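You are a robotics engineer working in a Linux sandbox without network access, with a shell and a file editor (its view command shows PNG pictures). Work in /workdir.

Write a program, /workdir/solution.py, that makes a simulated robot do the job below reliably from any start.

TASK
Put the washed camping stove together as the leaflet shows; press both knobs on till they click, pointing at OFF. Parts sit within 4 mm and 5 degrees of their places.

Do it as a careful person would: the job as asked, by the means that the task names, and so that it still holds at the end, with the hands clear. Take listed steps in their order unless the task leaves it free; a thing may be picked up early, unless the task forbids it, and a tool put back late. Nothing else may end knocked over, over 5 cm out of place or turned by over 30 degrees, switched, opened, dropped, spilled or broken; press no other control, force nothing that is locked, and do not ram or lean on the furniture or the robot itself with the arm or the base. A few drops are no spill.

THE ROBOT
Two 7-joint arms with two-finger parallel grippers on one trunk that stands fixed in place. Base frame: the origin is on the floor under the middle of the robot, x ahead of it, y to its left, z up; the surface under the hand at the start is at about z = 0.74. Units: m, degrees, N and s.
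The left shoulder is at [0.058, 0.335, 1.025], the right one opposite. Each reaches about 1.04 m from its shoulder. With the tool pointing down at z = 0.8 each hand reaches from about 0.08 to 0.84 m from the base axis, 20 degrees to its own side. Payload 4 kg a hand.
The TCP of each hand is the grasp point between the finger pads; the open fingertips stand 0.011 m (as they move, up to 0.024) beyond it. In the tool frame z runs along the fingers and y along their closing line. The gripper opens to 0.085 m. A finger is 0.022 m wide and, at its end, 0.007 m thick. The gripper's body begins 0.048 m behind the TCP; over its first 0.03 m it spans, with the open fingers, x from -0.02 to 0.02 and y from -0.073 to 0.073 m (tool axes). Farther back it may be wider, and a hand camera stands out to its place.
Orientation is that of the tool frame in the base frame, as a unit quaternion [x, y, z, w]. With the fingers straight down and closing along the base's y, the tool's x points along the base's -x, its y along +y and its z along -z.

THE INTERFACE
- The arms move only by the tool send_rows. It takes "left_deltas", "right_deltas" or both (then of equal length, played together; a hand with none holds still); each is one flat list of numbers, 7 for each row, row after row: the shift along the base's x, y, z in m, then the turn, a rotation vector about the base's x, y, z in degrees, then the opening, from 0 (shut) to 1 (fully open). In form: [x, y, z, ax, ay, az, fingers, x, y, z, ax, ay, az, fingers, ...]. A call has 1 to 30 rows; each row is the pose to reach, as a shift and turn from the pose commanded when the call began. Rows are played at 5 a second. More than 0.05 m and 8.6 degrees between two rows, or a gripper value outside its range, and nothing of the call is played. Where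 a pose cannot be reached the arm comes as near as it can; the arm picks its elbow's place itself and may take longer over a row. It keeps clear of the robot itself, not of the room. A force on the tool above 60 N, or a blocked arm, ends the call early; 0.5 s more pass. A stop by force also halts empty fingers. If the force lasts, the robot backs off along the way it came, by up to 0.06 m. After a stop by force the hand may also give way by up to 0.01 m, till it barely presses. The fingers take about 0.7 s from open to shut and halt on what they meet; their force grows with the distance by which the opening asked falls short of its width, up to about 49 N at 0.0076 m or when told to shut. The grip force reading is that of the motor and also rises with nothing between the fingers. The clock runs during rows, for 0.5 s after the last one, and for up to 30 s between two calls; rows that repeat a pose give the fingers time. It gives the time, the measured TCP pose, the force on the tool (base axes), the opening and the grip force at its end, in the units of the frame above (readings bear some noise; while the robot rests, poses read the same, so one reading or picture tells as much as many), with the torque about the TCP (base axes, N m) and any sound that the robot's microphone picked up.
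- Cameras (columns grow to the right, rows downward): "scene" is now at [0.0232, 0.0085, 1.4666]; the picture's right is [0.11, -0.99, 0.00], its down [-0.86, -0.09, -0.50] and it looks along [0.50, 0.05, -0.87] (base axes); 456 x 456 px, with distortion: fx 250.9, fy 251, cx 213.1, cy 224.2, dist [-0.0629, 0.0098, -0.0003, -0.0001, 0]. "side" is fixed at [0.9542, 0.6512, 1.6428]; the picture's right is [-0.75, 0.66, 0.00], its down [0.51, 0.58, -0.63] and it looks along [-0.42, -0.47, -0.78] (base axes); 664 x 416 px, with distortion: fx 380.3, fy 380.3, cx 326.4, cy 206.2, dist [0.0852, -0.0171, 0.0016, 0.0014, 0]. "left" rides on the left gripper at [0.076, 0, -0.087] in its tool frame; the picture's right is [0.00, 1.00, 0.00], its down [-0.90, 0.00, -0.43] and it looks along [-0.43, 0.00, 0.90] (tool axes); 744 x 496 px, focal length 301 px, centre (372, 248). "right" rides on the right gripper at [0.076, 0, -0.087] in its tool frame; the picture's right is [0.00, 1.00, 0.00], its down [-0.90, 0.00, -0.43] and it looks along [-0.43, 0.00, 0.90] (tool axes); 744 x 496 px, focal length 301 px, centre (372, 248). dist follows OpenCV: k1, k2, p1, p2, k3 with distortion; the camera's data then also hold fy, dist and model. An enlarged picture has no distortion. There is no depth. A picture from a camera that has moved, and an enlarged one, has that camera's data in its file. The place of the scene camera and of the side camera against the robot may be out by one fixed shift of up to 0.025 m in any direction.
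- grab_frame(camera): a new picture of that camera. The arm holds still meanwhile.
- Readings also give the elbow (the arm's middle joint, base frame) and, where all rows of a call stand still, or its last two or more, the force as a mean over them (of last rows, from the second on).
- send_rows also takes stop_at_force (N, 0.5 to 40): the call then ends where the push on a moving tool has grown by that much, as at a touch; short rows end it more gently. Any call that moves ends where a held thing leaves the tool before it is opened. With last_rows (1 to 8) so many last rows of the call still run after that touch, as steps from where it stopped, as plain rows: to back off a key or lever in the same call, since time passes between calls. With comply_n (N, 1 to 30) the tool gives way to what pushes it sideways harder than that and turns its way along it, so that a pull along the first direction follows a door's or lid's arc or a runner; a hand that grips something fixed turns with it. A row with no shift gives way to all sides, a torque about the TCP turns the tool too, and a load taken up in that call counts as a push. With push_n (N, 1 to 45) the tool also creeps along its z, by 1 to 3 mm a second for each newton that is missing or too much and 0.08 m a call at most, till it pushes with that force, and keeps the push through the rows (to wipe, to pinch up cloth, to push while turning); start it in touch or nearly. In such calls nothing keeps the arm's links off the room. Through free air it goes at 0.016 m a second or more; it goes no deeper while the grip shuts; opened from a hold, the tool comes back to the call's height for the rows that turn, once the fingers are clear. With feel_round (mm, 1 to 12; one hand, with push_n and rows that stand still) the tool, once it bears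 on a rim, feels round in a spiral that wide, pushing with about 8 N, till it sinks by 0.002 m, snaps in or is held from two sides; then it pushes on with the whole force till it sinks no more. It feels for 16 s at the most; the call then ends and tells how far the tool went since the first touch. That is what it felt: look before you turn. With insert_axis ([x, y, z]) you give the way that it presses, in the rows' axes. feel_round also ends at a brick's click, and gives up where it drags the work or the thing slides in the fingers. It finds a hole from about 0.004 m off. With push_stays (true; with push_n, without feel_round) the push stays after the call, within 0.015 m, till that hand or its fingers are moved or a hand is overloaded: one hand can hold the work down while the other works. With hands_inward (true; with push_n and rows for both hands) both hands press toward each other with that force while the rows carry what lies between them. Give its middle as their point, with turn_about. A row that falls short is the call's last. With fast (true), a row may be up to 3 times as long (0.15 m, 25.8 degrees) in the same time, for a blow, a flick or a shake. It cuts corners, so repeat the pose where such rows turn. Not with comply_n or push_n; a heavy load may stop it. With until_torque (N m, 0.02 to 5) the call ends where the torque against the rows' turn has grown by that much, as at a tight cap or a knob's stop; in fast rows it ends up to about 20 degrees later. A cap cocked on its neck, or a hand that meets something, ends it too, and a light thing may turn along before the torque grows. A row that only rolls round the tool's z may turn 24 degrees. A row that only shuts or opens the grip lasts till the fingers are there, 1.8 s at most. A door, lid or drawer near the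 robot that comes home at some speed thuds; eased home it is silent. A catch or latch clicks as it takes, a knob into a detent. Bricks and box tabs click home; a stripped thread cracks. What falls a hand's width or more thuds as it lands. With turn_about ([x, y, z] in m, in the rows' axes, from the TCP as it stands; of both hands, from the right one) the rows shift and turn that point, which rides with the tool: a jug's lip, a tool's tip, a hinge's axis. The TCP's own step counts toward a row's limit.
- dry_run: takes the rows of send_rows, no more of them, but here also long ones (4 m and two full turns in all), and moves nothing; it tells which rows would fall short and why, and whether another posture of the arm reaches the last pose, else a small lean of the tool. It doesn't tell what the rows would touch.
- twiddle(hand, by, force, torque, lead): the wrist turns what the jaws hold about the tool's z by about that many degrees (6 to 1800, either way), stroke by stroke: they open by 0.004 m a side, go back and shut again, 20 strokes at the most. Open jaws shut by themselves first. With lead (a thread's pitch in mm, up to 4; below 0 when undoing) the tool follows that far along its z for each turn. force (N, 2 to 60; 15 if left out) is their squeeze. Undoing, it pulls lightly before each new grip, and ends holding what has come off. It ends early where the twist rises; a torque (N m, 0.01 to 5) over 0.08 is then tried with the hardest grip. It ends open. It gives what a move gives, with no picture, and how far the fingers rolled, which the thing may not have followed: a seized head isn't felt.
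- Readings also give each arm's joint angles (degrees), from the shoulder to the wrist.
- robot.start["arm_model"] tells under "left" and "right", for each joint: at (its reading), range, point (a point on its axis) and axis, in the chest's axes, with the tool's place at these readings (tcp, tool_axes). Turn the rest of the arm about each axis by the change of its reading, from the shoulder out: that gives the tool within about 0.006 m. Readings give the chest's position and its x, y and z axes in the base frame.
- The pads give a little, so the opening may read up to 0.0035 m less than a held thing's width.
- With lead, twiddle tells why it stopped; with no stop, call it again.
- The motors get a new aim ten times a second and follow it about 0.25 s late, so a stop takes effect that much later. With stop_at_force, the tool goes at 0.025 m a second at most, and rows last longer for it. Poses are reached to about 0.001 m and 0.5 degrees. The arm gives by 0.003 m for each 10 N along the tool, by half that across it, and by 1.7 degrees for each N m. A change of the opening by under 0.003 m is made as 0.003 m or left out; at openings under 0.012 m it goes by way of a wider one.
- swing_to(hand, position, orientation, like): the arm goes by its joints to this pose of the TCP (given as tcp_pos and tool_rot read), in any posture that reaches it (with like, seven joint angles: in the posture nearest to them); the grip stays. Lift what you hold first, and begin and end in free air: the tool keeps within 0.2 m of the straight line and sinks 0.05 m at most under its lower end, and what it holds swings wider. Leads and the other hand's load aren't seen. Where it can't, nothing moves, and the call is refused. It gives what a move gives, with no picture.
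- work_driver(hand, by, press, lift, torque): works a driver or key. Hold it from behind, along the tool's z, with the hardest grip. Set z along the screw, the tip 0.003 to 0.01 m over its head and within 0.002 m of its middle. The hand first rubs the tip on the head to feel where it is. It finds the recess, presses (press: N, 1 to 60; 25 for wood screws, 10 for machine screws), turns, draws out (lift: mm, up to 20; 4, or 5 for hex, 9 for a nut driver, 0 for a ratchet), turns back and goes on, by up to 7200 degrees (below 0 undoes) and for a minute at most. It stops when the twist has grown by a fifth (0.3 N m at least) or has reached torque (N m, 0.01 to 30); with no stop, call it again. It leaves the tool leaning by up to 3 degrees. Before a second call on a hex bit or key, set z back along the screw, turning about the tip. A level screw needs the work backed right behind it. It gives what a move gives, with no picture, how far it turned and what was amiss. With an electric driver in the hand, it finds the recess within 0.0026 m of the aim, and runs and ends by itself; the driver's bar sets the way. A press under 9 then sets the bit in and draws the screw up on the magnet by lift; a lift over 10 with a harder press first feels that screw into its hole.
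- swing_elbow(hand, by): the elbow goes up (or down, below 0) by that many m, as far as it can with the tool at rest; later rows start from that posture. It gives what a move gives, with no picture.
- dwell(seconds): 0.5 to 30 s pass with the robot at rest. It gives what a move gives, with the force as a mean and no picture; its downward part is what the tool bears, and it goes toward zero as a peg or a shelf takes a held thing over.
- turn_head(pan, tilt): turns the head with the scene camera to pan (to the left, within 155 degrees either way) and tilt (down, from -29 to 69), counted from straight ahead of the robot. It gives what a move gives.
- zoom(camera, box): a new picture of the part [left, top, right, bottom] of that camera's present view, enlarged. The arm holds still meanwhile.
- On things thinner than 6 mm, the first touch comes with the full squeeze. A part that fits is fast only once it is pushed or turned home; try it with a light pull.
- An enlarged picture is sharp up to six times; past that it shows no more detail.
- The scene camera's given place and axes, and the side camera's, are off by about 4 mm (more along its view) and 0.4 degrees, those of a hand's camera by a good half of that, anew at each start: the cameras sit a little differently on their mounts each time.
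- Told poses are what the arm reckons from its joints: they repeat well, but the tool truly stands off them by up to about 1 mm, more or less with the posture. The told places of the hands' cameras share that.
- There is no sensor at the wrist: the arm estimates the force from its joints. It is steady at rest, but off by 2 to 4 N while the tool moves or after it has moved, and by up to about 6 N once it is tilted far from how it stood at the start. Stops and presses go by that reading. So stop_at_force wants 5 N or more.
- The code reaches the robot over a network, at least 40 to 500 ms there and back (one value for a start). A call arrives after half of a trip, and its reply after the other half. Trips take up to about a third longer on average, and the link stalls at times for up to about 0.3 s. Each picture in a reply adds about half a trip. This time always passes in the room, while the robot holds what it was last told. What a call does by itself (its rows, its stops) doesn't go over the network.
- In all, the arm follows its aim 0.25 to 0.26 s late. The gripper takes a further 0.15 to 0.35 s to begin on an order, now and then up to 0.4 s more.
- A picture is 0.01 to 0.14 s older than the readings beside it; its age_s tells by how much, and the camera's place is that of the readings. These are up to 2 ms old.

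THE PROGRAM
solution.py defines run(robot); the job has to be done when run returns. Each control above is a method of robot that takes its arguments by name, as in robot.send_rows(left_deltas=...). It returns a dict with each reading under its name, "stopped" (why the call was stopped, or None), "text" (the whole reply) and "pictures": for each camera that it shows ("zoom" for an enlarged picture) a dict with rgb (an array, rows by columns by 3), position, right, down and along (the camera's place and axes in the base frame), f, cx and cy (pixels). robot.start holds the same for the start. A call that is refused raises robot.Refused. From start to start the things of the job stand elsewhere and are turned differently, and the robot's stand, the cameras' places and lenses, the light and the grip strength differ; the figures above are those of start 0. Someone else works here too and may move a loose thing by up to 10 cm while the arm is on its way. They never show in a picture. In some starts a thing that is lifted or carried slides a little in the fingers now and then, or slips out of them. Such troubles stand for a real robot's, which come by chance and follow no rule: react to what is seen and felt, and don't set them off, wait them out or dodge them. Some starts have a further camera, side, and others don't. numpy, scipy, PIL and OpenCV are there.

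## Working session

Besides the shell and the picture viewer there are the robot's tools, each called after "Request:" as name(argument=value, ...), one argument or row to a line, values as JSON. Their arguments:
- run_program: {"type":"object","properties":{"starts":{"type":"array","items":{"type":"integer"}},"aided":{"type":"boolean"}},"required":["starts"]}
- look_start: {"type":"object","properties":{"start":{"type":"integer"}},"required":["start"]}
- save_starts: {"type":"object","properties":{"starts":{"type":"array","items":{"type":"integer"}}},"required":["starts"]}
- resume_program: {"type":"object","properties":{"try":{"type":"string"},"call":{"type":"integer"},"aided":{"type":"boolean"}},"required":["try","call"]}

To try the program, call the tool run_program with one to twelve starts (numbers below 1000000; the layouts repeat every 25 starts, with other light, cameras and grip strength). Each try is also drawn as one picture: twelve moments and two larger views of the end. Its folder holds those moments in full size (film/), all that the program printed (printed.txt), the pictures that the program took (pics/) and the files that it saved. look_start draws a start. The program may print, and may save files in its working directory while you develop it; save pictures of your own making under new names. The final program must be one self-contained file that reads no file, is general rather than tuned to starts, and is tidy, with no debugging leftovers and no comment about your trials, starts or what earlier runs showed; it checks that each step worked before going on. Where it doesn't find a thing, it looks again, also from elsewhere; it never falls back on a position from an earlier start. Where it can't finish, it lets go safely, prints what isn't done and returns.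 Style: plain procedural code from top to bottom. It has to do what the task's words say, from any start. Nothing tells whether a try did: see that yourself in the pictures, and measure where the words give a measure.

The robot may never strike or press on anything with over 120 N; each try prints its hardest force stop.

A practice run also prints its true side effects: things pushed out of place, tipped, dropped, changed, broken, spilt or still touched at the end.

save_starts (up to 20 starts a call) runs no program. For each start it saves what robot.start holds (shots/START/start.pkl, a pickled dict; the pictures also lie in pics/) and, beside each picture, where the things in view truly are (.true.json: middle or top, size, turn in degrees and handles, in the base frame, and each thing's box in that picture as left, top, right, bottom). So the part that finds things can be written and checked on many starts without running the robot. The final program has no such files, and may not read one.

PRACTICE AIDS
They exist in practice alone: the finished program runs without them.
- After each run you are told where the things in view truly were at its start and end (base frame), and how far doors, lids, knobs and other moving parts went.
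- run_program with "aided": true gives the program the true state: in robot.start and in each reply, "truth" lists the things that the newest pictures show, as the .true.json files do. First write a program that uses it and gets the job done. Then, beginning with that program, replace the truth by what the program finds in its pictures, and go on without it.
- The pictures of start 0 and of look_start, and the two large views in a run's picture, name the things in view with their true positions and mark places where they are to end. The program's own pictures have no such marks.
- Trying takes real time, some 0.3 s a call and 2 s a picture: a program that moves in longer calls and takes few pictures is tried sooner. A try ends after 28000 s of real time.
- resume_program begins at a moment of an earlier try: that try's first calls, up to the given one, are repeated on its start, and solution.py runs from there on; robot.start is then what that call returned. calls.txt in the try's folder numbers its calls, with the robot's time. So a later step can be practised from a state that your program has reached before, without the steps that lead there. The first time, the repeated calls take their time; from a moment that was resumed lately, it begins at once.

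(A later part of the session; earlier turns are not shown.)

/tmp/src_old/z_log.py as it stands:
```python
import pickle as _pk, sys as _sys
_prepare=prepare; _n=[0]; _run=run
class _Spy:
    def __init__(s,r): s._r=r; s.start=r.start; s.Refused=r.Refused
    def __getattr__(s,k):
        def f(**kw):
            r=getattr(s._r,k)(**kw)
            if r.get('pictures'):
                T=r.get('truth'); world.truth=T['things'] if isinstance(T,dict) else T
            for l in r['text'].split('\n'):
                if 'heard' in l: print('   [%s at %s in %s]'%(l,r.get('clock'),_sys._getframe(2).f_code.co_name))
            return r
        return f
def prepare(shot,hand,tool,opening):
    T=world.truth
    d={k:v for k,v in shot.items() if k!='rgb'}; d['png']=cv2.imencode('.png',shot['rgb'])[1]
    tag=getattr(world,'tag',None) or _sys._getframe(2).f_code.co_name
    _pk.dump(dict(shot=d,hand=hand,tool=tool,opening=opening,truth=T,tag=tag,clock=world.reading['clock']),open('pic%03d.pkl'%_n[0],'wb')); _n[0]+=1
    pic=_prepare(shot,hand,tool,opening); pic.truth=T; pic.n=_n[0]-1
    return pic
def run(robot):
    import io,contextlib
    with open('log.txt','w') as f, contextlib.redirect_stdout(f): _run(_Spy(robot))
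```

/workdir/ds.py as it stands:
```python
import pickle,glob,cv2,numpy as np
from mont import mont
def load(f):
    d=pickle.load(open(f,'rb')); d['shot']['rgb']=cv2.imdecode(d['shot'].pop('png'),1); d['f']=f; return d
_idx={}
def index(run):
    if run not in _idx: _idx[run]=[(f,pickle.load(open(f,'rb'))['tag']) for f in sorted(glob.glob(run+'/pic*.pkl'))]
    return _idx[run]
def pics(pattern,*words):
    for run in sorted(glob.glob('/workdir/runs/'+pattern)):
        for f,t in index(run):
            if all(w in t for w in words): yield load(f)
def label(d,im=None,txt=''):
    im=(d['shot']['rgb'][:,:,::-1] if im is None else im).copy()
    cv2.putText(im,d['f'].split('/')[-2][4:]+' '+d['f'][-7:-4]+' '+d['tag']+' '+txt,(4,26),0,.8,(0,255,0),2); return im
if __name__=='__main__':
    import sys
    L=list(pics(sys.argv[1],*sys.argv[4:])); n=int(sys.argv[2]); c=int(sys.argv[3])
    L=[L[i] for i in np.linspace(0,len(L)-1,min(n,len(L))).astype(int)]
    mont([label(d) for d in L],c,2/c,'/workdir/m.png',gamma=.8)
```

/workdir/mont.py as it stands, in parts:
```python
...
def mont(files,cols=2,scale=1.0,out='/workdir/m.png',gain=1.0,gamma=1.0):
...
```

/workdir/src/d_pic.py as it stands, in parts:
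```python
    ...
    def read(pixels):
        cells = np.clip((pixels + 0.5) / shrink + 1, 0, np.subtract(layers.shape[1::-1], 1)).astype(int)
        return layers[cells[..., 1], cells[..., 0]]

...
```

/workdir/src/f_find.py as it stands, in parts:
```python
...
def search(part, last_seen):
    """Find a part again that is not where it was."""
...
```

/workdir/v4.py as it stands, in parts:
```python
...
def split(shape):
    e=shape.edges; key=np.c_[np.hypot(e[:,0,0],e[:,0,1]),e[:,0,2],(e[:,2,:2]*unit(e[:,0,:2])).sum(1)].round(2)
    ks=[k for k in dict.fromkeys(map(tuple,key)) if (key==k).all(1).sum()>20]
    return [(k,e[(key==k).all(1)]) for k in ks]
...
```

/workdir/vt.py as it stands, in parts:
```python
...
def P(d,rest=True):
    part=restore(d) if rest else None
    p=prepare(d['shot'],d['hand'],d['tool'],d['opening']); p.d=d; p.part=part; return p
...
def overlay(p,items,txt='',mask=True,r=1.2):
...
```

```bash
cd /workdir && cat src/g_job.py src/z_log.py
```

```text
# ---------------------------------------------------------------- the steps of the job

def middle_of(kind, pose):
    return place_of(pose @ shift(z=kind.height / 2))


def stands_on_table(pose):
    return pose[2, 3] < TABLE + 6 and tilt_of(pose) < 2


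def stack_on(side):
    """The burner's parts that are on so far, from the body upward."""
    return [part for part in world.parts if part.done and part.side == side and part.kind in BODIES + FLAMES + CAPS]


def look_closely(hand, part):
    """The pose of the part under the hand, or None if it isn't there."""
    kind = part.kind
    picture = take_picture(hand, middle_of(kind, part.pose), kind.radius + 25)
    if stands_on_table(part.pose):
        fit = pin_down(kind, picture, part.pose, 12, 1.2)
        return fit.pose if fit.quality > 0.68 else None
    fit = pin_loosely(kind, picture, part.pose, (3, 3, 3, 4, 4))
    return fit.pose if fit.quality > 0.55 else None


def take(part):
    """Pick the part up; returns the way of holding it, or None if it has to be tried anew."""
    kind, way = part.kind, plan(part, seat_of(part))
    if way is None:
        raise Trouble("no hand can take it where it lies")
    hand = way.hand
    make_room_for(hand)
    rise(hand)
    world.opening[hand] = kind.width + 2 * kind.gap
    tool, clear = part.pose @ way.grasp, kind.height - way.hold[2] + 15
    cross_to(hand, raised(tool, part.pose[2, 3] + way.hold[2], cruising_height()))
    move(hand, shift(z=clear) @ tool, pace=25)
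    expected, part.pose = part.pose, look_closely(hand, part)
    if part.pose is None:
        search(part, expected)
        return None
    if stands_on_table(part.pose):
        part.home = part.pose
        part.stand = part.pose if kind is SHIELD else None
    if gap_between(part.pose, expected) > 6 or abs(wrap(yaw_of(part.pose) - yaw_of(expected))) > 12:
        return None
    tool = part.pose @ way.grasp
    settle(hand, shift(z=clear) @ tool, 0.8)
    feel_down(hand, tool_pose(hand)[2, 3] - tool[2, 3], 10, 5)
    if tool_pose(hand)[2, 3] < tool[2, 3] + 2.5:
        set_grip(hand, 0)
        if holds(hand, kind):
            way.held = inv(tool_pose(hand)) @ part.pose
            way.held[1, 3] = inv(way.grasp)[1, 3]
            world.carried = Record(part=part, way=way)
            return way
        set_grip(hand, kind.width + 2 * kind.gap)
    rise(hand)
    return None


def holds(hand, kind):
    return max(kind.width - 3.5, 1) < grip_width(hand) < kind.width + 3


def look_in_hand(part, way):
    """Measure how the part sits in the fingers now."""
    kind, tool = part.kind, tool_pose(way.hand)
    if not holds(way.hand, kind):
        raise Trouble("it is not in the fingers")
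    if kind is not SHIELD:
        picture = take_picture(way.hand, middle_of(kind, tool @ way.held), kind.radius + 18)
        tilt = 2.5 if kind.radius > 50 else 1.2
        fit = pin_loosely(kind, picture, tool @ way.held, (2, 2, 3, tilt, tilt), in_hand=True)
        if fit.quality < 0.55:
            raise Trouble("it can't be made out in the fingers")
        way.held = inv(tool) @ fit.pose


def look_at_seat(part, hand):
    """The part's seat, measured on what it is to sit on."""
    kind, seat, stack = part.kind, seat_of(part), stack_on(part.side)
    if kind is KNOB or kind is SHIELD or not stack:
        shape, height = SPINDLE if kind is KNOB else CHANNEL if kind is SHIELD else JET, 0
    else:
        shape, height = stack[-1].kind.shape, stack[-1].kind.seat
    base = seat @ shift(z=height - kind.seat)
    picture = take_picture(hand, place_of(base @ shift(z=10)), np.abs(shape.edges[:, 0, :2]).max() + 18)
    fit = locate(shape, picture, poses_round(base, 5.6, 0.7), 0.8, (2, 2, 0.4, 0, 0, 0.3 if kind is SHIELD else 0), base)
    if fit.quality < 0.6:
        raise Trouble("its seat is not to be seen")
    # The cap has the play of all that is under it, the body only its own.
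    middle = (place_of(fit.pose) + place_of(stack[0].pose)) / 2 if kind is PAN else place_of(fit.pose)
    return frame((*middle[:2], seat[2, 3]), yaw_of(fit.pose))


def put(part, way):
    """Carry the part to its seat and lower it till it is down on it; returns the seat as it was seen."""
    kind, hand = part.kind, way.hand
    rise(hand, tool_pose(hand)[2, 3] - part.pose[2, 3])
    aside = (-40 - 2 * way.lean, 25 * part.side) if kind is SHIELD else (-60 - way.hold[0], -0.85 * way.hold[1])
    for nudge in ((0, 0), (0, 0), (1, 0), (-1, 0), (0, 1), (0, -1)):
        seat = seat_of(part)
        tool = raised(seat @ way.spin @ inv(way.held), seat[2, 3], cruising_height())
        cross_to(hand, shift(*turn("z", heading_of(tool))[:2, :2] @ aside) @ tool, pace=30)
        look_in_hand(part, way)
        seat = look_at_seat(part, hand)
        tool = seat @ shift(*np.multiply(nudge, (3 if kind is SHIELD else 1, 1))) @ way.spin @ inv(way.held)
        ready = shift(z=kind.entry + 7) @ tool
        move(hand, raised(tool, seat[2, 3], cruising_height()), ready, pace=25)
        settle(hand, ready, 0.35)
        feel_down(hand, kind.entry + 14, 8)
        if tool_pose(hand)[2, 3] - tool[2, 3] < (10 if kind is SHIELD else 2.2):
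            return seat
        rise(hand, tool[2, 3] - seat[2, 3])
    raise Trouble("it does not go down on its seat")


def let_go(hand, kind):
    set_grip(hand, max(13, kind.width + 8))
    world.carried = None
    rise(hand, 30)


def check_seat(part, hand, seat):
    """Look whether the part sits as it should, and note where it is if it shows."""
    kind = part.kind
    picture = take_picture(hand, middle_of(kind, seat), kind.radius + 25)
    fit = pin_loosely(kind, picture, seat, (3, 1, 2, 3, 1) if kind is SHIELD else (2, 2, 1.5, 1.5, 1.5))
    part.pose = fit.pose if fit.quality > 0.55 else None
    off = step_of(inv(seat) @ fit.pose)
    return (fit.quality > 0.55 and norm(off[:3]) < (5 if kind is SHIELD else 3.5) and abs(off[5]) < 3.5
            and tilt_of(fit.pose) < (7 if kind is SHIELD else 3.5))


def press_knob(part, hand):
    """Press the knob down with the shut fingertips, harder and harder, till it clicks."""
    top = seat_of(part)[2, 3] + KNOB.height
    tool = frame((*place_of(part.pose)[:2], top + tip_length(0)), bearing(hand, place_of(part.pose))) @ stance(0)
    world.opening[hand] = 0
    move(hand, raised(tool, top, cruising_height()), shift(z=8) @ tool, pace=25)
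    settle(hand, shift(z=8) @ tool, 0.5)
    rest = push_on(hand)
    clicked = False
    if feel_down(hand, 14, 6, 2):
        while not clicked and push_on(hand) - rest < 50 and tool_pose(hand)[2, 3] > tool[2, 3] - 5:
            stopped = play({hand: [shift(z=-1.5) @ tool_pose(hand)] * 2})
            clicked = bool(world.reading.get("heard"))
            if stopped:
                break
    rise(hand)
    if not clicked:
        raise Trouble("it does not click")


def put_away():
    """Put what a hand still holds back on the table, or look where it has fallen."""
    part, way = world.carried.part, world.carried.way
    hand, kind = way.hand, part.kind
    try:
        if holds(hand, kind):
            tool = part.home @ inv(way.held)
            rise(hand, tool[2, 3] - part.home[2, 3])
            cross_to(hand, raised(tool, part.home[2, 3], cruising_height()), pace=30)
            move(hand, shift(z=kind.entry + 15) @ tool, pace=25)
            feel_down(hand, kind.entry + 22, 8)
            part.pose = part.home
            let_go(hand, kind)
            return
    except Trouble:
        if holds(hand, kind):
            raise
    world.carried = None
    world.robot.dwell(seconds=1)
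    search(part, tool_pose(hand) @ way.held)


def fit_part(part):
    if part.pose is None:
        survey()
    if part.pose is None:
        raise Trouble("it is not to be found")
    way = take(part)
    if way is None:
        return
    hand, seat = way.hand, put(part, way)
    part.pose = seat
    let_go(hand, part.kind)
    if part.kind is SHIELD:
        move(hand, shift(y=-70 * part.side, z=30) @ tool_pose(hand))
    seated = check_seat(part, hand, seat)
    if seated and part.kind is KNOB:
        press_knob(part, hand)
        seated = check_seat(part, hand, seat @ shift(z=-1))
    if part.pose is None:
        search(part, seat)
    part.done = seated


def inspect(side):
    """Look from above whether the uppermost parts on this side are still in place."""
    done = [part for part in world.parts if part.done and part.side == side]
    doubtful = [part for part in done if part.kind in (PAN, KNOB, SHIELD)] + (stack_on(side) or done)[-1:]
    poses = [part.pose for part in doubtful]
    for turned in (0, 25 * side):
        if doubtful:
            hand = look_down_on(place_of(world.stove @ shift(-30, 90 * side)), 270, turned).hand
            left = [(part, pose) for part, pose in zip(doubtful, poses) if not check_seat(part, hand, pose)]
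            doubtful, poses = [part for part, _ in left], [pose for _, pose in left]
    for part in doubtful:
        print(f"The {name_of(part)} is out of place.")
        part.done = False


def name_of(part):
    return f"{part.kind.name} ({'left' if part.side > 0 else 'right'})"


def work_through():
    """Fit the parts in their order till all are on and have been seen to stay so."""
    while not all(part.done for part in world.parts):
        part = next(part for part in world.parts if not part.done)
        part.tries += 1
        if part.tries > 10:
            raise Trouble(f"Giving up on the {name_of(part)}.")
        try:
            fit_part(part)
        except Trouble as trouble:
            print(f"The {name_of(part)}: {trouble}")
            if world.carried:
                near_stove = on_stove(tool_pose(world.carried.way.hand), 60)
                put_away()
                if near_stove:
                    inspect(part.side)
        if all(part.done for part in world.parts):
            inspect(1)
            inspect(-1)


def run(robot):
    set_up(robot)
    try:
        survey()
        work_through()
    except Trouble as trouble:
        print(trouble)
    for hand in HANDS:
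        park(hand)
    left = [name_of(part) for part in world.parts if not part.done]
    print("Not done: " + ", ".join(left) if left else "The stove is put together.")




import pickle as _pk, sys as _sys, time as _time
np.set_printoptions(suppress=True,precision=1,linewidth=200)
_prepare=prepare; _n=[0]; _run=run
_TN={'knob':'stove knob'}
def _true(kind,near):
    T=getattr(world,'truth',None) or []
    c=[t for t in T if t['name']==_TN.get(kind.name,kind.name)]
    if not c: return ''
    t=min(c,key=lambda t:norm(np.array(t['centre'][:2])*1e3-place_of(near)[:2]))
    e=middle_of(kind,near)-np.array(t['centre'])*1e3
    return 'err %s'%e+(' yaw %.1f'%wrap(yaw_of(near)-t['yaw']-(45 if kind is PAN else 90),kind.symmetry) if kind.symmetry>10 else '')+' tilt %.1f/%s'%(tilt_of(near),t['tilt'])
class _Spy:
    def __init__(s,r): s._r=r; s.start=r.start; s.Refused=r.Refused
    def __getattr__(s,k):
        def f(**kw):
            r=getattr(s._r,k)(**kw)
            if r.get('pictures'):
                T=r.get('truth'); world.truth=T['things'] if isinstance(T,dict) else T
            for l in r['text'].split('\n'):
                if 'heard' in l: print('   [%s (%r) at %s in %s]'%(l,r.get('heard'),r.get('clock'),_sys._getframe(2).f_code.co_name))
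            if r.get('stopped') and 'stop_at_force' not in kw: print('   STOPPED',r['stopped'],r.get('clock'),[(h,np.round(np.multiply(r[h+'_tcp_pos'],1e3))) for h in HANDS if h+'_deltas' in kw])
            return r
        return f
def _stack():
    f=_sys._getframe(1); names=[]; part=None
    while f:
        if f.f_code.co_name[0] not in '_<' and f.f_globals is globals(): names.append(f.f_code.co_name)
        if part is None and f.f_code.co_name in ('fit_part','put_away','search','check_seat') : part=f.f_locals.get('part')
        f=f.f_back
    return names,part
def prepare(shot,hand,tool,opening):
    d={k:v for k,v in shot.items() if k!='rgb'}; d['png']=cv2.imencode('.png',shot['rgb'])[1]
    names,part=_stack()
    tag=names[2]+(' '+part.kind.name if part else '')
    state=dict(camera={h:vars(c).copy() for h,c in world.camera.items()},stove=world.stove,parts=[(p.pose,p.stand,p.done) for p in world.parts],part=part and [p is part for p in world.parts].index(True),held=getattr(world,'carried',None) and world.carried.way.held)
    _pk.dump(dict(shot=d,hand=hand,tool=tool,opening=opening,truth=getattr(world,'truth',None),tag=tag,clock=world.reading['clock'],state=state),open('pic%03d.pkl'%_n[0],'wb')); _n[0]+=1
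    return _prepare(shot,hand,tool,opening)
def _wrap(name,after):
    fn=globals()[name]
    def _g(*a,**k):
        r=fn(*a,**k); after(r,*a); return r
    globals()[name]=_g
_last=[None]
_wrap('locate',lambda r,*a:_last.__setitem__(0,r))
def _q(): return '#%03d q%.2f'%(_n[0]-1,_last[0].quality)
_wrap('calibrate',lambda r,h:print('calib',h,_q(),place_of(world.camera[h].mount)))
_wrap('find_stove',lambda r,p:print('stove',r,None if world.stove is None else (place_of(world.stove),round(yaw_of(world.stove),2)),[round(c.tint,2) for c in world.camera.values()]))
_wrap('find_parts',lambda r,p:print('found #%03d'%(_n[0]-1),'; '.join('%s %s'%(''.join(w[0] for w in q.kind.name.split()),'MISSING' if q.pose is None else place_of(q.pose)[:2].round()) for q in world.parts if not q.done)))
_wrap('plan',lambda r,p,g:print('==',name_of(p),'t=%.0f'%world.reading['clock'],r and (r.hand,'lean %.0f'%tilt_of(turn('x',180)@r.grasp),'cost %.1f'%r.cost)))
_wrap('look_closely',lambda r,h,p:print('  low',_q(),'NOT THERE' if r is None else (place_of(r)-place_of(p.pose),_true(p.kind,r))))
_wrap('look_in_hand',lambda r,p,w:print('  hand',_q(),'w %.1f'%grip_width(w.hand),step_of(w.grasp@w.held),_true(p.kind,tool_pose(w.hand)@w.held)))
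_wrap('look_at_seat',lambda r,p,h:print('  seat',_q(),step_of(inv(seat_of(p))@r)[[0,1,5]]))
_wrap('check_seat',lambda r,p,h,s:print('  check',p.kind.name.replace(' ','_'),_q(),'ok' if r else 'BAD',step_of(inv(s)@_last[0].pose),_true(p.kind,_last[0].pose)))
def _fd(r,h,*a):
    f=_sys._getframe(2); L=f.f_locals
    if 'tool' in L: print('  down in',f.f_code.co_name,r,place_of(tool_pose(h))-place_of(L['tool']),'F',world.reading[h+'_force']) if r or f.f_code.co_name!='take' else None
_wrap('feel_down',_fd)
_rise=rise
def rise(hand,*a):
    f=_sys._getframe(1)
    if f.f_code.co_name=='press_knob': print('  pressed',world.reading[hand+'_force'],place_of(tool_pose(hand))-place_of(f.f_locals['tool']))
    return _rise(hand,*a)
def run(robot):
    import io,contextlib,traceback
    with open('log.txt','w') as f, contextlib.redirect_stdout(f):
        try: _run(_Spy(robot))
        except Exception: traceback.print_exc(file=f)
        print('END t=%.0f cpu=%.0f'%(world.reading['clock'],_time.process_time()))
    print(''.join(open('log.txt').readlines()[-2:]))
```

```bash
cd /workdir && ls runs | tail -30; ls runs/018_start114 | head -30; tail -70 runs/018_start114/log.txt; cat vt.py rep.py tilts.py sub.py
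```

```text
016_start23
016_start3
016_start4
016_start6
016_start7
016_start9
017_start11
017_start13
017_start16
017_start20
017_start21
017_start23
017_start24
017_start3
017_start4
017_start6
017_start7
017_start9
018_start105
018_start108
018_start110
018_start112
018_start114
018_start115
018_start117
018_start118
018_start119
018_start13
018_start23
018_start7
calls.txt
film
film.png
log.txt
pic000.pkl
pic001.pkl
pic002.pkl
pic003.pkl
pic004.pkl
pic005.pkl
pic006.pkl
pic007.pkl
pic008.pkl
pic009.pkl
pic010.pkl
pic011.pkl
pic012.pkl
pic013.pkl
pic014.pkl
pic015.pkl
pic016.pkl
pic017.pkl
pic018.pkl
pic019.pkl
pic020.pkl
pic021.pkl
pic022.pkl
pic023.pkl
pic024.pkl
pic025.pkl
  seat #060 q0.86 [ 1.2 -0.4  0. ]
  down in put True [-0.3  0.2  0.4] F [-0.2, 0.1, -1.5]
  check pan_support #061 q0.88 ok [-0.1 -0.1  0.1 -0.   0.1 -0.2] err [-0.4 -0.3  0.1] yaw -0.2 tilt 0.1/0
== knob (left) t=408 ('right', 'lean 0', 'cost 1.3')
  low #062 q0.97 (array([ 0.2, -0.4,  0.3]), 'err [-0.8  0.6  0.8] yaw -0.7 tilt 0.0/0')
  hand #063 q0.96 w 31.6 [-0.1 -0.1 -0.4  0.1  0.1  1.3] err [-0.2  0.4  0.1] yaw -0.1 tilt 0.1/0
  seat #064 q0.98 [0.8 0.6 0. ]
  down in put True [0.  0.2 0.6] F [-0.3, -0.7, 0.3]
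  check knob #065 q0.96 ok [ 0.2  0.1  0.7  0.2 -0.2 -0.2] err [ 0.3 -0.2  0.2] yaw -0.2 tilt 0.3/0
  down in press_knob True [ 0.3 -0.4  0.3] F [-1.2, -0.3, -1.3]
   [heard: snap ('snap') at 457.8 in press_knob]
  pressed [-5.8, -4.0, 24.5] [ 0.2 -0.  -1.2]
  check knob #066 q0.97 ok [-0.3  0.2  0.3  0.  -0.2  0. ] err [-0.2 -0.1 -0.2] yaw 0.0 tilt 0.2/0
== knob (right) t=460 ('right', 'lean 0', 'cost 1.5')
  low #067 q0.96 (array([ 1.2, -0.2,  0.4]), 'err [0.3 0.5 0.8] yaw -0.3 tilt 0.0/0')
   [heard: thud ('thud') at 475.3 in travel]
   STOPPED stopped in row 8 (right hand): the held thing left the tool; the commanded pose is now the measured one 475.3 [('right', array([ 558., -156.,  907.]))]
The knob (right): stopped in row 8 (right hand): the held thing left the tool; the commanded pose is now the measured one
found #068 k [ 537. -179.]; ws [820. 332.]; ws [ 667. -534.]
  check pan_support #070 q0.87 ok [ 0.3  0.  -0.4  0.  -0.1  0. ] err [-0.2 -0.2 -0.3] yaw -0.1 tilt 0.0/0
  check small_burner_cap #071 q0.98 ok [ 0.  -0.1 -0.3 -0.  -0.6  0. ] err [-0.1 -0.3 -0.6] tilt 0.2/0
== knob (right) t=481 ('right', 'lean 0', 'cost 0.6')
  low #072 q0.98 (array([ 0.1, -0.1,  0.1]), 'err [-0.3 -0.1  0.6] yaw -0.5 tilt 0.0/0')
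  hand #073 q0.94 w 31.6 [-0.1  0.   0.7 -0.1  0.  -0.1] err [-0.5  0.2  0.5] yaw -0.5 tilt 0.3/0
  seat #074 q0.98 [0.4 0.9 0. ]
  down in put True [0.6 0.3 0.9] F [-0.4, -1.1, -0.2]
  check knob #075 q0.97 ok [ 0.6  0.1  0.9 -0.  -0.3 -0.2] err [0.3 0.1 0.4] yaw -0.2 tilt 0.3/0
  down in press_knob True [-0.3 -0.3 -0. ] F [1.0, -0.3, 0.7]
   [heard: snap ('snap') at 532.3 in press_knob]
  pressed [-13.8, -6.1, 40.0] [-0.6 -0.3 -1.4]
  check knob #076 q0.97 ok [ 0.3  0.   0.4  0.  -0.3 -0.2] err [ 0.   0.1 -0.1] yaw -0.2 tilt 0.3/0
== wind shield (left) t=535 ('left', 'lean 20', 'cost 3.6')
  low #077 q0.91 (array([ 0.7,  0.2, -0.2]), 'err [-0.9  0.3  0.4] yaw 0.3 tilt 0.0/0')
   STOPPED stopped in row 5 (left hand): the held thing left the tool; the commanded pose is now the measured one 553.8 [('left', array([815., 331., 922.]))]
The wind shield (left): stopped in row 5 (left hand): the held thing left the tool; the commanded pose is now the measured one
found #078 ws [820. 331.]; ws [ 667. -534.]
== wind shield (left) t=557 ('left', 'lean 20', 'cost 3.6')
  low #079 q0.93 (array([ 0.1,  0.3, -0.2]), 'err [-0.5 -0.3  0.3] yaw -0.1 tilt 0.0/0')
  hand #079 q0.93 w 2.8 [-0.3 -0.  -0.4  0.4  0.1 -0.3] err [-188.  -221.6  135.1] yaw -8.1 tilt 0.3/0
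  seat #080 q0.94 [0.3 0.3 0. ]
  down in put True [ 1.1  0.  -0.1] F [-0.5, 0.6, -1.6]
  check wind_shield #081 q0.94 ok [ 0.1 -0.2 -0.3  0.9 -0.3  1.4] err [-0.5 -1.1  0.2] yaw 1.4 tilt 0.9/0
== wind shield (right) t=583 ('right', 'lean 5', 'cost 1.1')
  low #082 q0.94 (array([-0.2,  0.4,  0. ]), 'err [-0.6  0.1  0.5] yaw 0.4 tilt 0.0/0')
   [heard: thud ('thud') at 602.6 in travel]
   STOPPED stopped in row 7 (right hand): the held thing left the tool; the commanded pose is now the measured one 602.6 [('right', array([ 663., -378.,  995.]))]
The wind shield (right): stopped in row 7 (right hand): the held thing left the tool; the commanded pose is now the measured one
found #083 ws MISSING
found #084 ws [ 667. -535.]
== wind shield (right) t=609 ('right', 'lean 5', 'cost 1.1')
  low #085 q0.80 (array([-0.2,  0.5,  0. ]), 'err [  18.8 -130.6   45.6] yaw -10.8 tilt 0.0/90')
== wind shield (right) t=622 ('right', 'lean 5', 'cost 1.1')
  low #086 q0.79 (array([-0.2, -0.3, -0. ]), 'err [  18.6 -130.8   45.6] yaw -10.6 tilt 0.0/90')
== wind shield (right) t=633 ('right', 'lean 5', 'cost 1.1')
  low #087 q0.79 (array([0.2, 0.1, 0.4]), 'err [  18.8 -130.8   45.9] yaw -10.7 tilt 0.0/90')
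== wind shield (right) t=644 ('right', 'lean 5', 'cost 1.1')
  low #088 q0.79 (array([-0.3,  0.2, -0.2]), 'err [  18.5 -130.6   45.7] yaw -10.8 tilt 0.0/90')
== wind shield (right) t=655 ('right', 'lean 5', 'cost 1.1')
  low #089 q0.79 (array([-0. ,  0.1,  0.1]), 'err [  18.5 -130.5   45.8] yaw -10.8 tilt 0.0/90')
== wind shield (right) t=666 ('right', 'lean 5', 'cost 1.1')
  low #090 q0.79 (array([ 0.1, -0.2, -0.2]), 'err [  18.6 -130.7   45.6] yaw -10.9 tilt 0.0/90')
== wind shield (right) t=677 ('right', 'lean 5', 'cost 1.1')
  low #091 q0.79 (array([-0.1,  0.2,  0.4]), 'err [  18.6 -130.5   45.9] yaw -10.6 tilt 0.0/90')
== wind shield (right) t=688 ('right', 'lean 5', 'cost 1.1')
  low #092 q0.84 (array([-0.1,  0.5, -0.2]), 'err [  18.4 -130.    45.7] yaw -10.6 tilt 0.0/90')
== wind shield (right) t=698 ('right', 'lean 5', 'cost 1.1')
  low #093 q0.79 (array([ 0.4, -0.3, -0.2]), 'err [  18.8 -130.3   45.5] yaw -10.8 tilt 0.0/90')
Giving up on the wind shield (right).
Not done: wind shield (right)
END t=714 cpu=20
"""dev harness"""
import sys,os,time,pickle,glob
src=''.join(open('/workdir/src/'+f).read() for f in sorted(os.listdir('/workdir/src')) if f[0] in 'abcdefg' and f.endswith('.py'))
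open('/tmp/all.py','w').write(src)
exec(compile(src,'/tmp/all.py','exec'))
import ds
from mont import mont
np.set_printoptions(suppress=True,precision=1,linewidth=200)
TN={'knob':'stove knob'}
def runs(*pats): return [r.split('/')[-1] for p in pats for r in sorted(glob.glob('/workdir/runs/'+p))]
def fresh():
    pairs = ([DRIP] * 2, BODIES, FLAMES, CAPS, [PAN] * 2, [KNOB] * 2, [SHIELD] * 2)
    world.parts = [Record(kind=kind, side=side, pose=None, stand=None, done=False) for pair in pairs for kind, side in zip(pair, (1, -1))]
    world.stove=None; world.leaflet_edges={1:320.,-1:320.}
def restore(d):
    s=d['state']; fresh(); world.camera={h:Record(**c) for h,c in s['camera'].items()}; world.stove=s['stove']
    for p,v in zip(world.parts,s['parts']): p.pose,p.stand,p.done=v
    return None if s['part'] is None else world.parts[s['part']]
def P(d,rest=True):
    part=restore(d) if rest else None
    p=prepare(d['shot'],d['hand'],d['tool'],d['opening']); p.d=d; p.part=part; return p
def survey_pics(run):
    D=list(ds.pics(run,'overview'))[:12]; restore(D[-1]); fresh(); ps=[P(d,False) for d in D]
    for h in HANDS: world.camera[h].tint=np.percentile(np.concatenate([warmth_of(p.colour)[p.free>0] for p in ps if p.hand==h]),75)
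    return ps
def tpose(kind,t): return frame(np.array(t['centre'])*1e3-[0,0,kind.height/2],t['yaw']+(45 if kind is PAN else 90))
def trues(kind,d): return [tpose(kind,t) for t in d['truth'] if t['name']==TN.get(kind.name,kind.name)]
def near(kind,d,pose):
    c=trues(kind,d); return min(c,key=lambda t:gap_between(t,pose)) if c else None
def true_stove(run):
    for d in ds.pics(run,'overview'):
        for t in d['truth']:
            if t['name']=='camping stove': return frame((t['centre'][0]*1e3+16,t['centre'][1]*1e3,798))
def overlay(p,items,txt='',mask=True,r=1.2):
    im=p.d['shot']['rgb'][:,:,::-1].copy(); im=(255*(im/255.)**.7).astype(np.uint8)
    if mask:
        cs,_=cv2.findContours((p.free<.5).astype(np.uint8),cv2.RETR_LIST,cv2.CHAIN_APPROX_SIMPLE); cv2.drawContours(im,cs,-1,(255,255,0),1)
    for k,(shape,pose) in enumerate(items):
        e=moved(pose,shape.edges); e=e[((place_of(p.pose)-e[:,0])*e[:,2]).sum(1)>0]
        for u in project(p,e[:,0]):
            if np.all(np.abs(u)<5000): cv2.circle(im,(int(u[0]*16),int(u[1]*16)),int(r*16),[(255,0,255),(0,255,0),(0,255,255)][k%3],-1,cv2.LINE_AA,4)
    return ds.label(p.d,im,txt)
def curve_offsets(p,curves,pose,reach=1.0):
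    out=[]
    for c in curves:
        e=moved(pose,c)
        if not (((place_of(p.pose)-e[:,0])*e[:,2]).sum(1)>0).any(): out.append(np.nan); continue
        _,_,o,t,_=edge_offsets(p,e,reach); out.append(np.median(o[t>.3]) if (t>.3).sum()>1 else np.nan)
    return out
import sys,glob,re,numpy as np
"""anomalies in logs"""
for run in [r for p in sys.argv[1:] for r in sorted(glob.glob('/workdir/runs/'+p))]:
    L=open(run+'/log.txt').read().split('\n'); print('#####',run.split('/')[-1],[l for l in L if l.startswith('END')])
    cur='';seen=set()
    for l in L:
        bad=False
        if l.startswith('=='):
            cur=l.split(' t=')[0][3:]; bad=float((re.findall(r'cost ([\d.]+)',l) or [99])[0])>8; n=0
            if bad: print('  ',l)
            continue
        q=re.search(r'q(-?[\d.]+)',l); q=float(q.group(1)) if q else 1
        e=re.search(r"err \[([^\]]*)\]",l); e=np.array(e.group(1).split(),float) if e else np.zeros(3)
        w=l.split()
        if not w or w[0] in('END','stove') or l.startswith('The stove'): continue
        if w[0]=='calib': bad=q<.8
        elif w[0]=='found': bad='MISSING' in l or 'found #013' not in l; l=l[:70] if 'MISSING' not in l else l
        elif w[0]=='low': bad=q<.74 or np.abs(e).max()>1.7
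        elif w[0]=='hand':
            v=np.array(re.search(r"\[([^\]]*)\]",l).group(1).split(),float)
            bad='shield' not in cur and (q<.6 or np.abs(e).max()>1.9 or np.abs(v[:5]).max()>2.2)
        elif w[0]=='seat':
            v=np.array(re.search(r"\[([^\]]*)\]",l).group(1).split(),float); bad=q<.75 or np.abs(v).max()>2.7
        elif w[0]=='check': bad=q<.65 or 'BAD' in l or np.abs(e).max()>2.2
        elif w[0]=='down':
            v=np.array(re.search(r"\[([^\]]*)\]",l).group(1).split(),float); bad=abs(v[2])>1.6 or w[2]=='take'
        elif w[0]=='pressed': bad=False
        elif w[0]=='[heard:': bad='snap' not in l or 'press_knob' not in l
        elif w[0]=='STOPPED': bad=True; l=l.replace('; the commanded pose is now the measured one','').replace('stopped in ','').replace('the held thing ','')
        else: bad='held thing' not in l
        if bad: print('  ',''.join(x[0] for x in cur.replace('(','').split()),l.strip().replace('array','')[:170])
import sys,glob,pickle
for run in [r for p in sys.argv[1:] for r in sorted(glob.glob('/workdir/runs/'+p))]:
    seen=set()
    for f in sorted(glob.glob(run+'/pic*.pkl')):
        d=pickle.load(open(f,'rb'))
        for t in d['truth'] or []:
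            if t.get('tilt',0)>6 and 'leaf' not in t['name'] and t['name'] not in seen: seen.add(t['name']); print(run[14:],f[-7:-4],d['tag'],t['name'],t['centre'],t['tilt'],t['yaw'])
def sub(f,*pairs):
    p='/workdir/src/'+f; s=open(p).read()
    for a,b in pairs:
        assert s.count(a)==1,(f,a,s.count(a)); s=s.replace(a,b)
    open(p,'w').write(s)
```

```bash
cd /workdir && cat ds.py mont.py; python3 - <<'E'
from vt import *
D=list(ds.pics('018_start114'))
ims=[]
for i in (83,84,85):
    p=P(D[i]); ims.append(overlay(p,[],mask=False))
    print([ (t['name'],t['centre'],t['yaw'],t['tilt'],t.get('size')) for t in D[i]['truth'] if 'shield' in t['name'] or 'stand' in t['name']])
mont(ims,2) if False else None
import cv2
cv2.imwrite('m.png',np.vstack([np.hstack(ims[:2]),np.hstack([ims[2],ims[2]*0])]))
E
```

```text
import pickle,glob,cv2,numpy as np
from mont import mont
def load(f):
    d=pickle.load(open(f,'rb')); d['shot']['rgb']=cv2.imdecode(d['shot'].pop('png'),1); d['f']=f; return d
_idx={}
def index(run):
    if run not in _idx: _idx[run]=[(f,pickle.load(open(f,'rb'))['tag']) for f in sorted(glob.glob(run+'/pic*.pkl'))]
    return _idx[run]
def pics(pattern,*words):
    for run in sorted(glob.glob('/workdir/runs/'+pattern)):
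        for f,t in index(run):
            if all(w in t for w in words): yield load(f)
def label(d,im=None,txt=''):
    im=(d['shot']['rgb'][:,:,::-1] if im is None else im).copy()
    cv2.putText(im,d['f'].split('/')[-2][4:]+' '+d['f'][-7:-4]+' '+d['tag']+' '+txt,(4,26),0,.8,(0,255,0),2); return im
if __name__=='__main__':
    import sys
    L=list(pics(sys.argv[1],*sys.argv[4:])); n=int(sys.argv[2]); c=int(sys.argv[3])
    L=[L[i] for i in np.linspace(0,len(L)-1,min(n,len(L))).astype(int)]
    mont([label(d) for d in L],c,2/c,'/workdir/m.png',gamma=.8)
#!/usr/bin/env python3
import sys,cv2,numpy as np,os
def mont(files,cols=2,scale=1.0,out='/workdir/m.png',gain=1.0,gamma=1.0):
    ims=[]
    for f in files:
        im=cv2.imread(f) if isinstance(f,str) else f
        if im is None: print('missing',f); continue
        if im.ndim==2: im=cv2.cvtColor(im,cv2.COLOR_GRAY2BGR)
        im=cv2.resize(im,None,fx=scale,fy=scale,interpolation=cv2.INTER_AREA if scale<1 else cv2.INTER_CUBIC)
        if gamma!=1: im=(255*(im/255.)**gamma).astype(np.uint8)
        if isinstance(f,str): cv2.putText(im,os.path.basename(f)[:-4],(3,14),0,0.5,(0,255,0),1)
        ims.append(im)
    H=max(i.shape[0] for i in ims);W=max(i.shape[1] for i in ims)
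    rows=(len(ims)+cols-1)//cols
    C=np.zeros((rows*H,cols*W,3),np.uint8)
    for k,i in enumerate(ims): C[k//cols*H:k//cols*H+i.shape[0],k%cols*W:k%cols*W+i.shape[1]]=i
    cv2.imwrite(out,C)
if __name__=='__main__':
    mont(sys.argv[4:],int(sys.argv[1]),float(sys.argv[2]),gamma=float(sys.argv[3]))
[('wind shield', [0.714, 0.086, 0.84], -90.0, 0, [0.003, 0.15, 0.085]), ('wind shield', [0.648, -0.404, 0.741], -81.0, 90, [0.003, 0.15, 0.085]), ('shield stand', [0.667, -0.534, 0.755], -92.0, 0, [0.036, 0.168, 0.03])]
[('wind shield', [0.714, 0.086, 0.84], -90.0, 0, [0.003, 0.15, 0.085]), ('wind shield', [0.648, -0.404, 0.741], -81.0, 90, [0.003, 0.15, 0.085]), ('shield stand', [0.667, -0.534, 0.755], -92.0, 0, [0.036, 0.168, 0.03])]
[('wind shield', [0.714, 0.086, 0.84], -90.0, 0, [0.003, 0.15, 0.085]), ('wind shield', [0.648, -0.404, 0.741], -81.0, 90, [0.003, 0.15, 0.085]), ('shield stand', [0.667, -0.534, 0.755], -92.0, 0, [0.036, 0.168, 0.03])]
```

View /workdir/m.png

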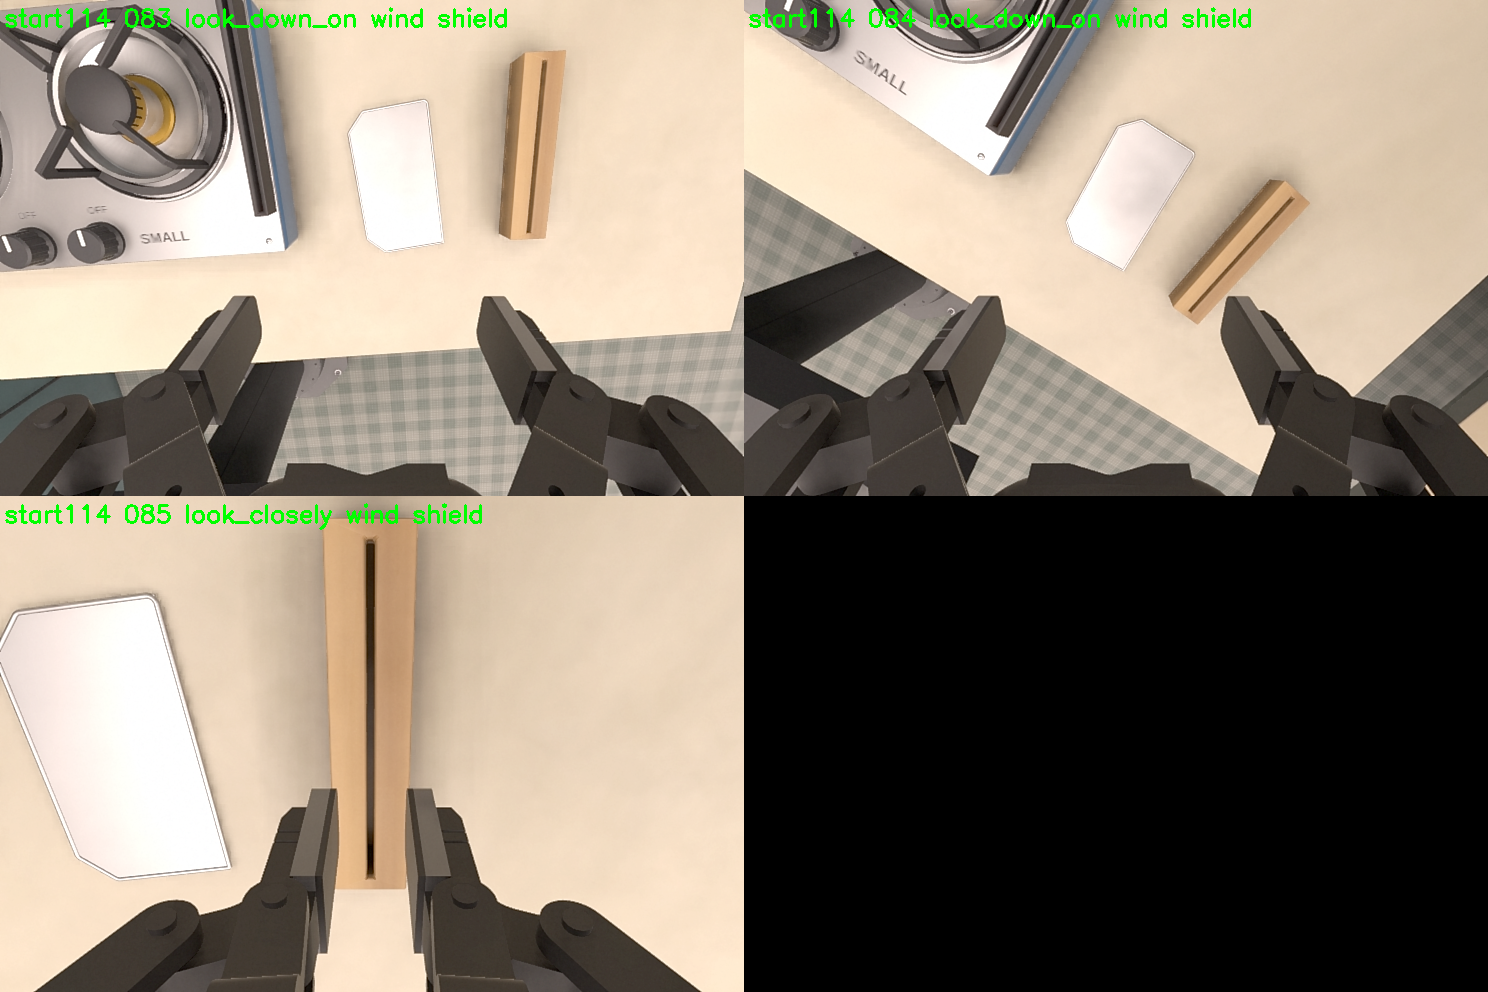

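```bash
cd /workdir && python3 - <<'E'
import glob,re
for run in sorted(glob.glob('runs/01[4-8]*')):
    try: L=open(run+'/log.txt').read().split('\n')
    except: continue
    cur='';n=0;ev=[]
    for i,l in enumerate(L):
        if l.startswith('=='): cur=l.split(' t=')[0][3:]; n+=1
        if 'STOPPED' in l and 'held' in l:
            ev.append((''.join(x[0] for x in cur.replace('(','').split()),re.search(r'row (\d+)',l).group(1),re.search(r'array\(\[([^\]]*)\]',l).group(1).replace(' ','').replace('.','')))
    print(run[5:],n,' '.join('%s@%s(%s)'%e for e in ev))
E
python3 tilts.py '01[4-8]*'
```

```text
014_start10 0 
014_start12 0 
014_start14 0 
014_start15 0 
014_start17 0 
014_start18 0 
014_start19 0 
014_start3 0 
014_start5 0 
014_start8 0 
015_start0 19 sfrr@5(411,-51,857)
015_start1 15 psr@5(744,-177,891)
015_start2 19 drl@5(610,281,862) psl@5(747,278,897) psr@5(650,-278,887)
016_start11 0 
016_start13 0 
016_start16 0 
016_start20 0 
016_start21 0 
016_start22 14 
016_start23 0 
016_start3 0 
016_start4 0 
016_start6 0 
016_start7 0 
016_start9 0 
017_start11 12 psl@5(700,278,825)
017_start13 21 sbbr@5(553,-306,866) sbbr@6(554,-320,874)
017_start16 16 
017_start20 14 
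017_start21 16 
017_start23 8 
017_start24 16 psl@5(667,287,900)
017_start3 17 
017_start4 16 
017_start6 15 
017_start7 8 
017_start9 16 
018_start105 16 
018_start108 15 
018_start110 14 
018_start112 15 
018_start114 29 psl@4(696,177,888) psl@7(696,175,929) psl@7(689,175,929) psr@8(689,-386,939) kr@8(558,-156,907) wsl@5(815,331,922) wsr@7(663,-378,995)
018_start115 14 
018_start117 14 
018_start118 15 lfrl@5(546,146,850)
018_start119 15 
018_start13 17 lbbl@4(445,360,839) psr@7(736,-232,938)
018_start23 15 
018_start7 14 
014_start8 036 dropped small burner body small burner body [0.616, -0.437, 0.76] 90 100.0
017_start13 062 look_closely pan support large flame ring [0.748, 0.251, 0.816] 35 -52.0
017_start13 062 look_closely pan support pan support [0.743, 0.406, 0.776] 7 178.0
018_start114 083 look_down_on wind shield wind shield [0.648, -0.404, 0.741] 90 -81.0
```

```bash
cd /workdir && tail -32 runs/017_start13/log.txt | cut -c1-220; grep -n "psl\|pan support (left)" runs/018_start114/log.txt | head; sed -n '/pan support (left) t=/,/knob (left)/p' runs/018_start114/log.txt | cut -c1-200
```

```text
  low #077 q0.49 NOT THERE
found #078 ps MISSING; ps [ 779. -203.]; k [513. 169.]; k [543.  76.]; ws [737. 519.]; ws [ 688. -338.]
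found #079 ps MISSING; ps [ 779. -203.]; k [513. 169.]; k [543.  76.]; ws [737. 519.]; ws [ 688. -338.]
stove True (array([723.5, 100.3, 798. ]), np.float64(0.09)) [np.float32(0.08), np.float32(0.11)]
found #091 ps [744. 410.]; ps [ 779. -203.]; k [513. 169.]; k [543.  76.]; ws [737. 519.]; ws [ 688. -338.]
== pan support (left) t=550 ('left', 'lean 0', 'cost 0.7')
  low #092 q0.51 NOT THERE
found #093 ps MISSING; ps [ 779. -203.]; k [513. 169.]; k [543.  76.]; ws [737. 519.]; ws [ 688. -338.]
found #094 ps MISSING; ps [ 779. -203.]; k [513. 169.]; k [543.  76.]; ws [737. 519.]; ws [ 688. -338.]
stove True (array([723.9, 100.2, 798. ]), np.float64(0.11)) [np.float32(0.08), np.float32(0.11)]
found #106 ps [744. 410.]; ps [ 779. -203.]; k [513. 169.]; k [543.  76.]; ws [737. 519.]; ws [ 688. -338.]
== pan support (left) t=590 ('left', 'lean 0', 'cost 0.6')
  low #107 q0.52 NOT THERE
found #108 ps MISSING; ps [ 779. -203.]; k [513. 169.]; k [543.  76.]; ws [737. 519.]; ws [ 688. -338.]
found #109 ps MISSING; ps [ 779. -203.]; k [513. 169.]; k [543.  76.]; ws [737. 519.]; ws [ 688. -338.]
stove True (array([724.2,  99.7, 798. ]), np.float64(0.07)) [np.float32(0.08), np.float32(0.11)]
found #121 ps [744. 409.]; ps [ 779. -203.]; k [513. 169.]; k [543.  76.]; ws [737. 519.]; ws [ 688. -338.]
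== pan support (left) t=630 ('left', 'lean 0', 'cost 0.7')
  low #122 q0.52 NOT THERE
found #123 ps MISSING; ps [ 779. -203.]; k [513. 169.]; k [543.  76.]; ws [737. 519.]; ws [ 688. -338.]
found #124 ps MISSING; ps [ 779. -203.]; k [513. 169.]; k [543.  76.]; ws [737. 519.]; ws [ 688. -338.]
stove True (array([724.1,  99.8, 798. ]), np.float64(0.12)) [np.float32(0.08), np.float32(0.11)]
found #136 ps [744. 409.]; ps [ 779. -203.]; k [513. 169.]; k [543.  76.]; ws [737. 519.]; ws [ 688. -338.]
== pan support (left) t=670 ('left', 'lean 0', 'cost 0.6')
  low #137 q0.47 NOT THERE
found #138 ps MISSING; ps [ 779. -203.]; k [513. 169.]; k [543.  76.]; ws [737. 519.]; ws [ 688. -338.]
found #139 ps MISSING; ps [ 779. -203.]; k [513. 169.]; k [543.  76.]; ws [737. 519.]; ws [ 688. -338.]
stove True (array([723.8,  99.8, 798. ]), np.float64(0.08)) [np.float32(0.08), np.float32(0.11)]
found #151 ps [743. 410.]; ps [ 779. -203.]; k [513. 169.]; k [543.  76.]; ws [737. 519.]; ws [ 688. -338.]
giving up on the pan support (left)
Not done: pan support (left), pan support (right), knob (left), knob (right), wind shield (left), wind shield (right)
END t=720 cpu=31
53:== pan support (left) t=275 ('left', 'lean 10', 'cost 1.7')
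56:The pan support (left): stopped in row 4 (left hand): the held thing left the tool; the commanded pose is now the measured one
58:== pan support (left) t=300 ('left', 'lean 10', 'cost 1.7')
61:The pan support (left): stopped in row 7 (left hand): the held thing left the tool; the commanded pose is now the measured one
63:== pan support (left) t=315 ('left', 'lean 10', 'cost 1.7')
67:The pan support (left): stopped in row 7 (left hand): the held thing left the tool; the commanded pose is now the measured one
69:== pan support (left) t=330 ('left', 'lean 10', 'cost 1.7')
== pan support (left) t=275 ('left', 'lean 10', 'cost 1.7')
  low #046 q0.91 (array([ 0.8, -0. ,  0.3]), 'err [-0.1 -0.6 -0.3] yaw -0.0 tilt 0.0/0')
   STOPPED stopped in row 4 (left hand): the held thing left the tool; the commanded pose is now the measured one 294.8 [('left', array([696., 177., 888.]))]
The pan support (left): stopped in row 4 (left hand): the held thing left the tool; the commanded pose is now the measured one
found #047 ps [744. 198.]; ps [ 731. -414.]; k [470.   2.]; k [ 523. -142.]; ws [820. 332.]; ws [ 667. -534.]
== pan support (left) t=300 ('left', 'lean 10', 'cost 1.7')
  low #048 q0.92 (array([0.4, 0. , 0.1]), 'err [-0.1  0.  -0.7] yaw -0.0 tilt 0.0/0')
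   STOPPED stopped in row 7 (left hand): the held thing left the tool; the commanded pose is now the measured one 310.8 [('left', array([696., 175., 929.]))]
The pan support (left): stopped in row 7 (left hand): the held thing left the tool; the commanded pose is now the measured one
found #049 ps [737. 198.]; ps [ 731. -414.]; k [470.   2.]; k [ 523. -142.]; ws [820. 332.]; ws [ 667. -534.]
== pan support (left) t=315 ('left', 'lean 10', 'cost 1.7')
  low #050 q0.91 (array([ 0.4, -0.7,  0.1]), 'err [-0.5 -0.5 -0.5] yaw 0.4 tilt 0.0/0')
   [heard: thud ('thud') at 325.8 in rise]
   STOPPED stopped in row 7 (left hand): the held thing left the tool; the commanded pose is now the measured one 325.8 [('left', array([689., 175., 929.]))]
The pan support (left): stopped in row 7 (left hand): the held thing left the tool; the commanded pose is now the measured one
found #051 ps [729. 186.]; ps [ 731. -414.]; k [470.   2.]; k [ 523. -142.]; ws [820. 332.]; ws [ 667. -534.]
== pan support (left) t=330 ('left', 'lean 10', 'cost 1.7')
  low #052 q0.92 (array([0.1, 0.2, 0.2]), 'err [-0.1 -0.1 -0.4] yaw 0.3 tilt 0.0/0')
  hand #053 q0.88 w 4.8 [ 0.3 -0.  -0.3 -0.1  0.1  0. ] err [-0.1  0.5 -0.1] yaw 0.2 tilt 0.2/0
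  seat #054 q0.93 [0.9 0.  0. ]
  down in put True [-0.1 -0.1  0. ] F [-2.3, 1.1, -3.6]
  check pan_support #055 q0.75 ok [-0.3 -0.3 -0.1 -0.1  0.1  0.1] err [-0.1  0.4 -0.1] yaw 0.1 tilt 0.1/0
== pan support (right) t=357 ('right', 'lean 0', 'cost 0.4')
  low #056 q0.91 (array([-0.1,  0.4,  0.4]), 'err [-0.1  0.2  0. ] yaw 0.6 tilt 0.0/0')
   STOPPED stopped in row 8 (right hand): the held thing left the tool; the commanded pose is now the measured one 376.8 [('right', array([ 689., -386.,  939.]))]
The pan support (right): stopped in row 8 (right hand): the held thing left the tool; the commanded pose is now the measured one
found #057 ps [ 718. -405.]; k [470.   2.]; k [ 523. -142.]; ws [820. 332.]; ws [ 667. -534.]
== pan support (right) t=380 ('right', 'lean 0', 'cost 0.4')
  low #058 q0.91 (array([0. , 0.6, 0.4]), 'err [-0.6  0.4 -0. ] yaw 0.4 tilt 0.0/0')
  hand #059 q0.87 w 4.8 [-0.3 -0.1  0.3 -0.2  0.1  0. ] err [0.1 0.2 0.6] yaw -0.1 tilt 0.2/0
  seat #060 q0.86 [ 1.2 -0.4  0. ]
  down in put True [-0.3  0.2  0.4] F [-0.2, 0.1, -1.5]
  check pan_support #061 q0.88 ok [-0.1 -0.1  0.1 -0.   0.1 -0.2] err [-0.4 -0.3  0.1] yaw -0.2 tilt 0.1/0
== knob (left) t=408 ('right', 'lean 0', 'cost 1.3')
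```

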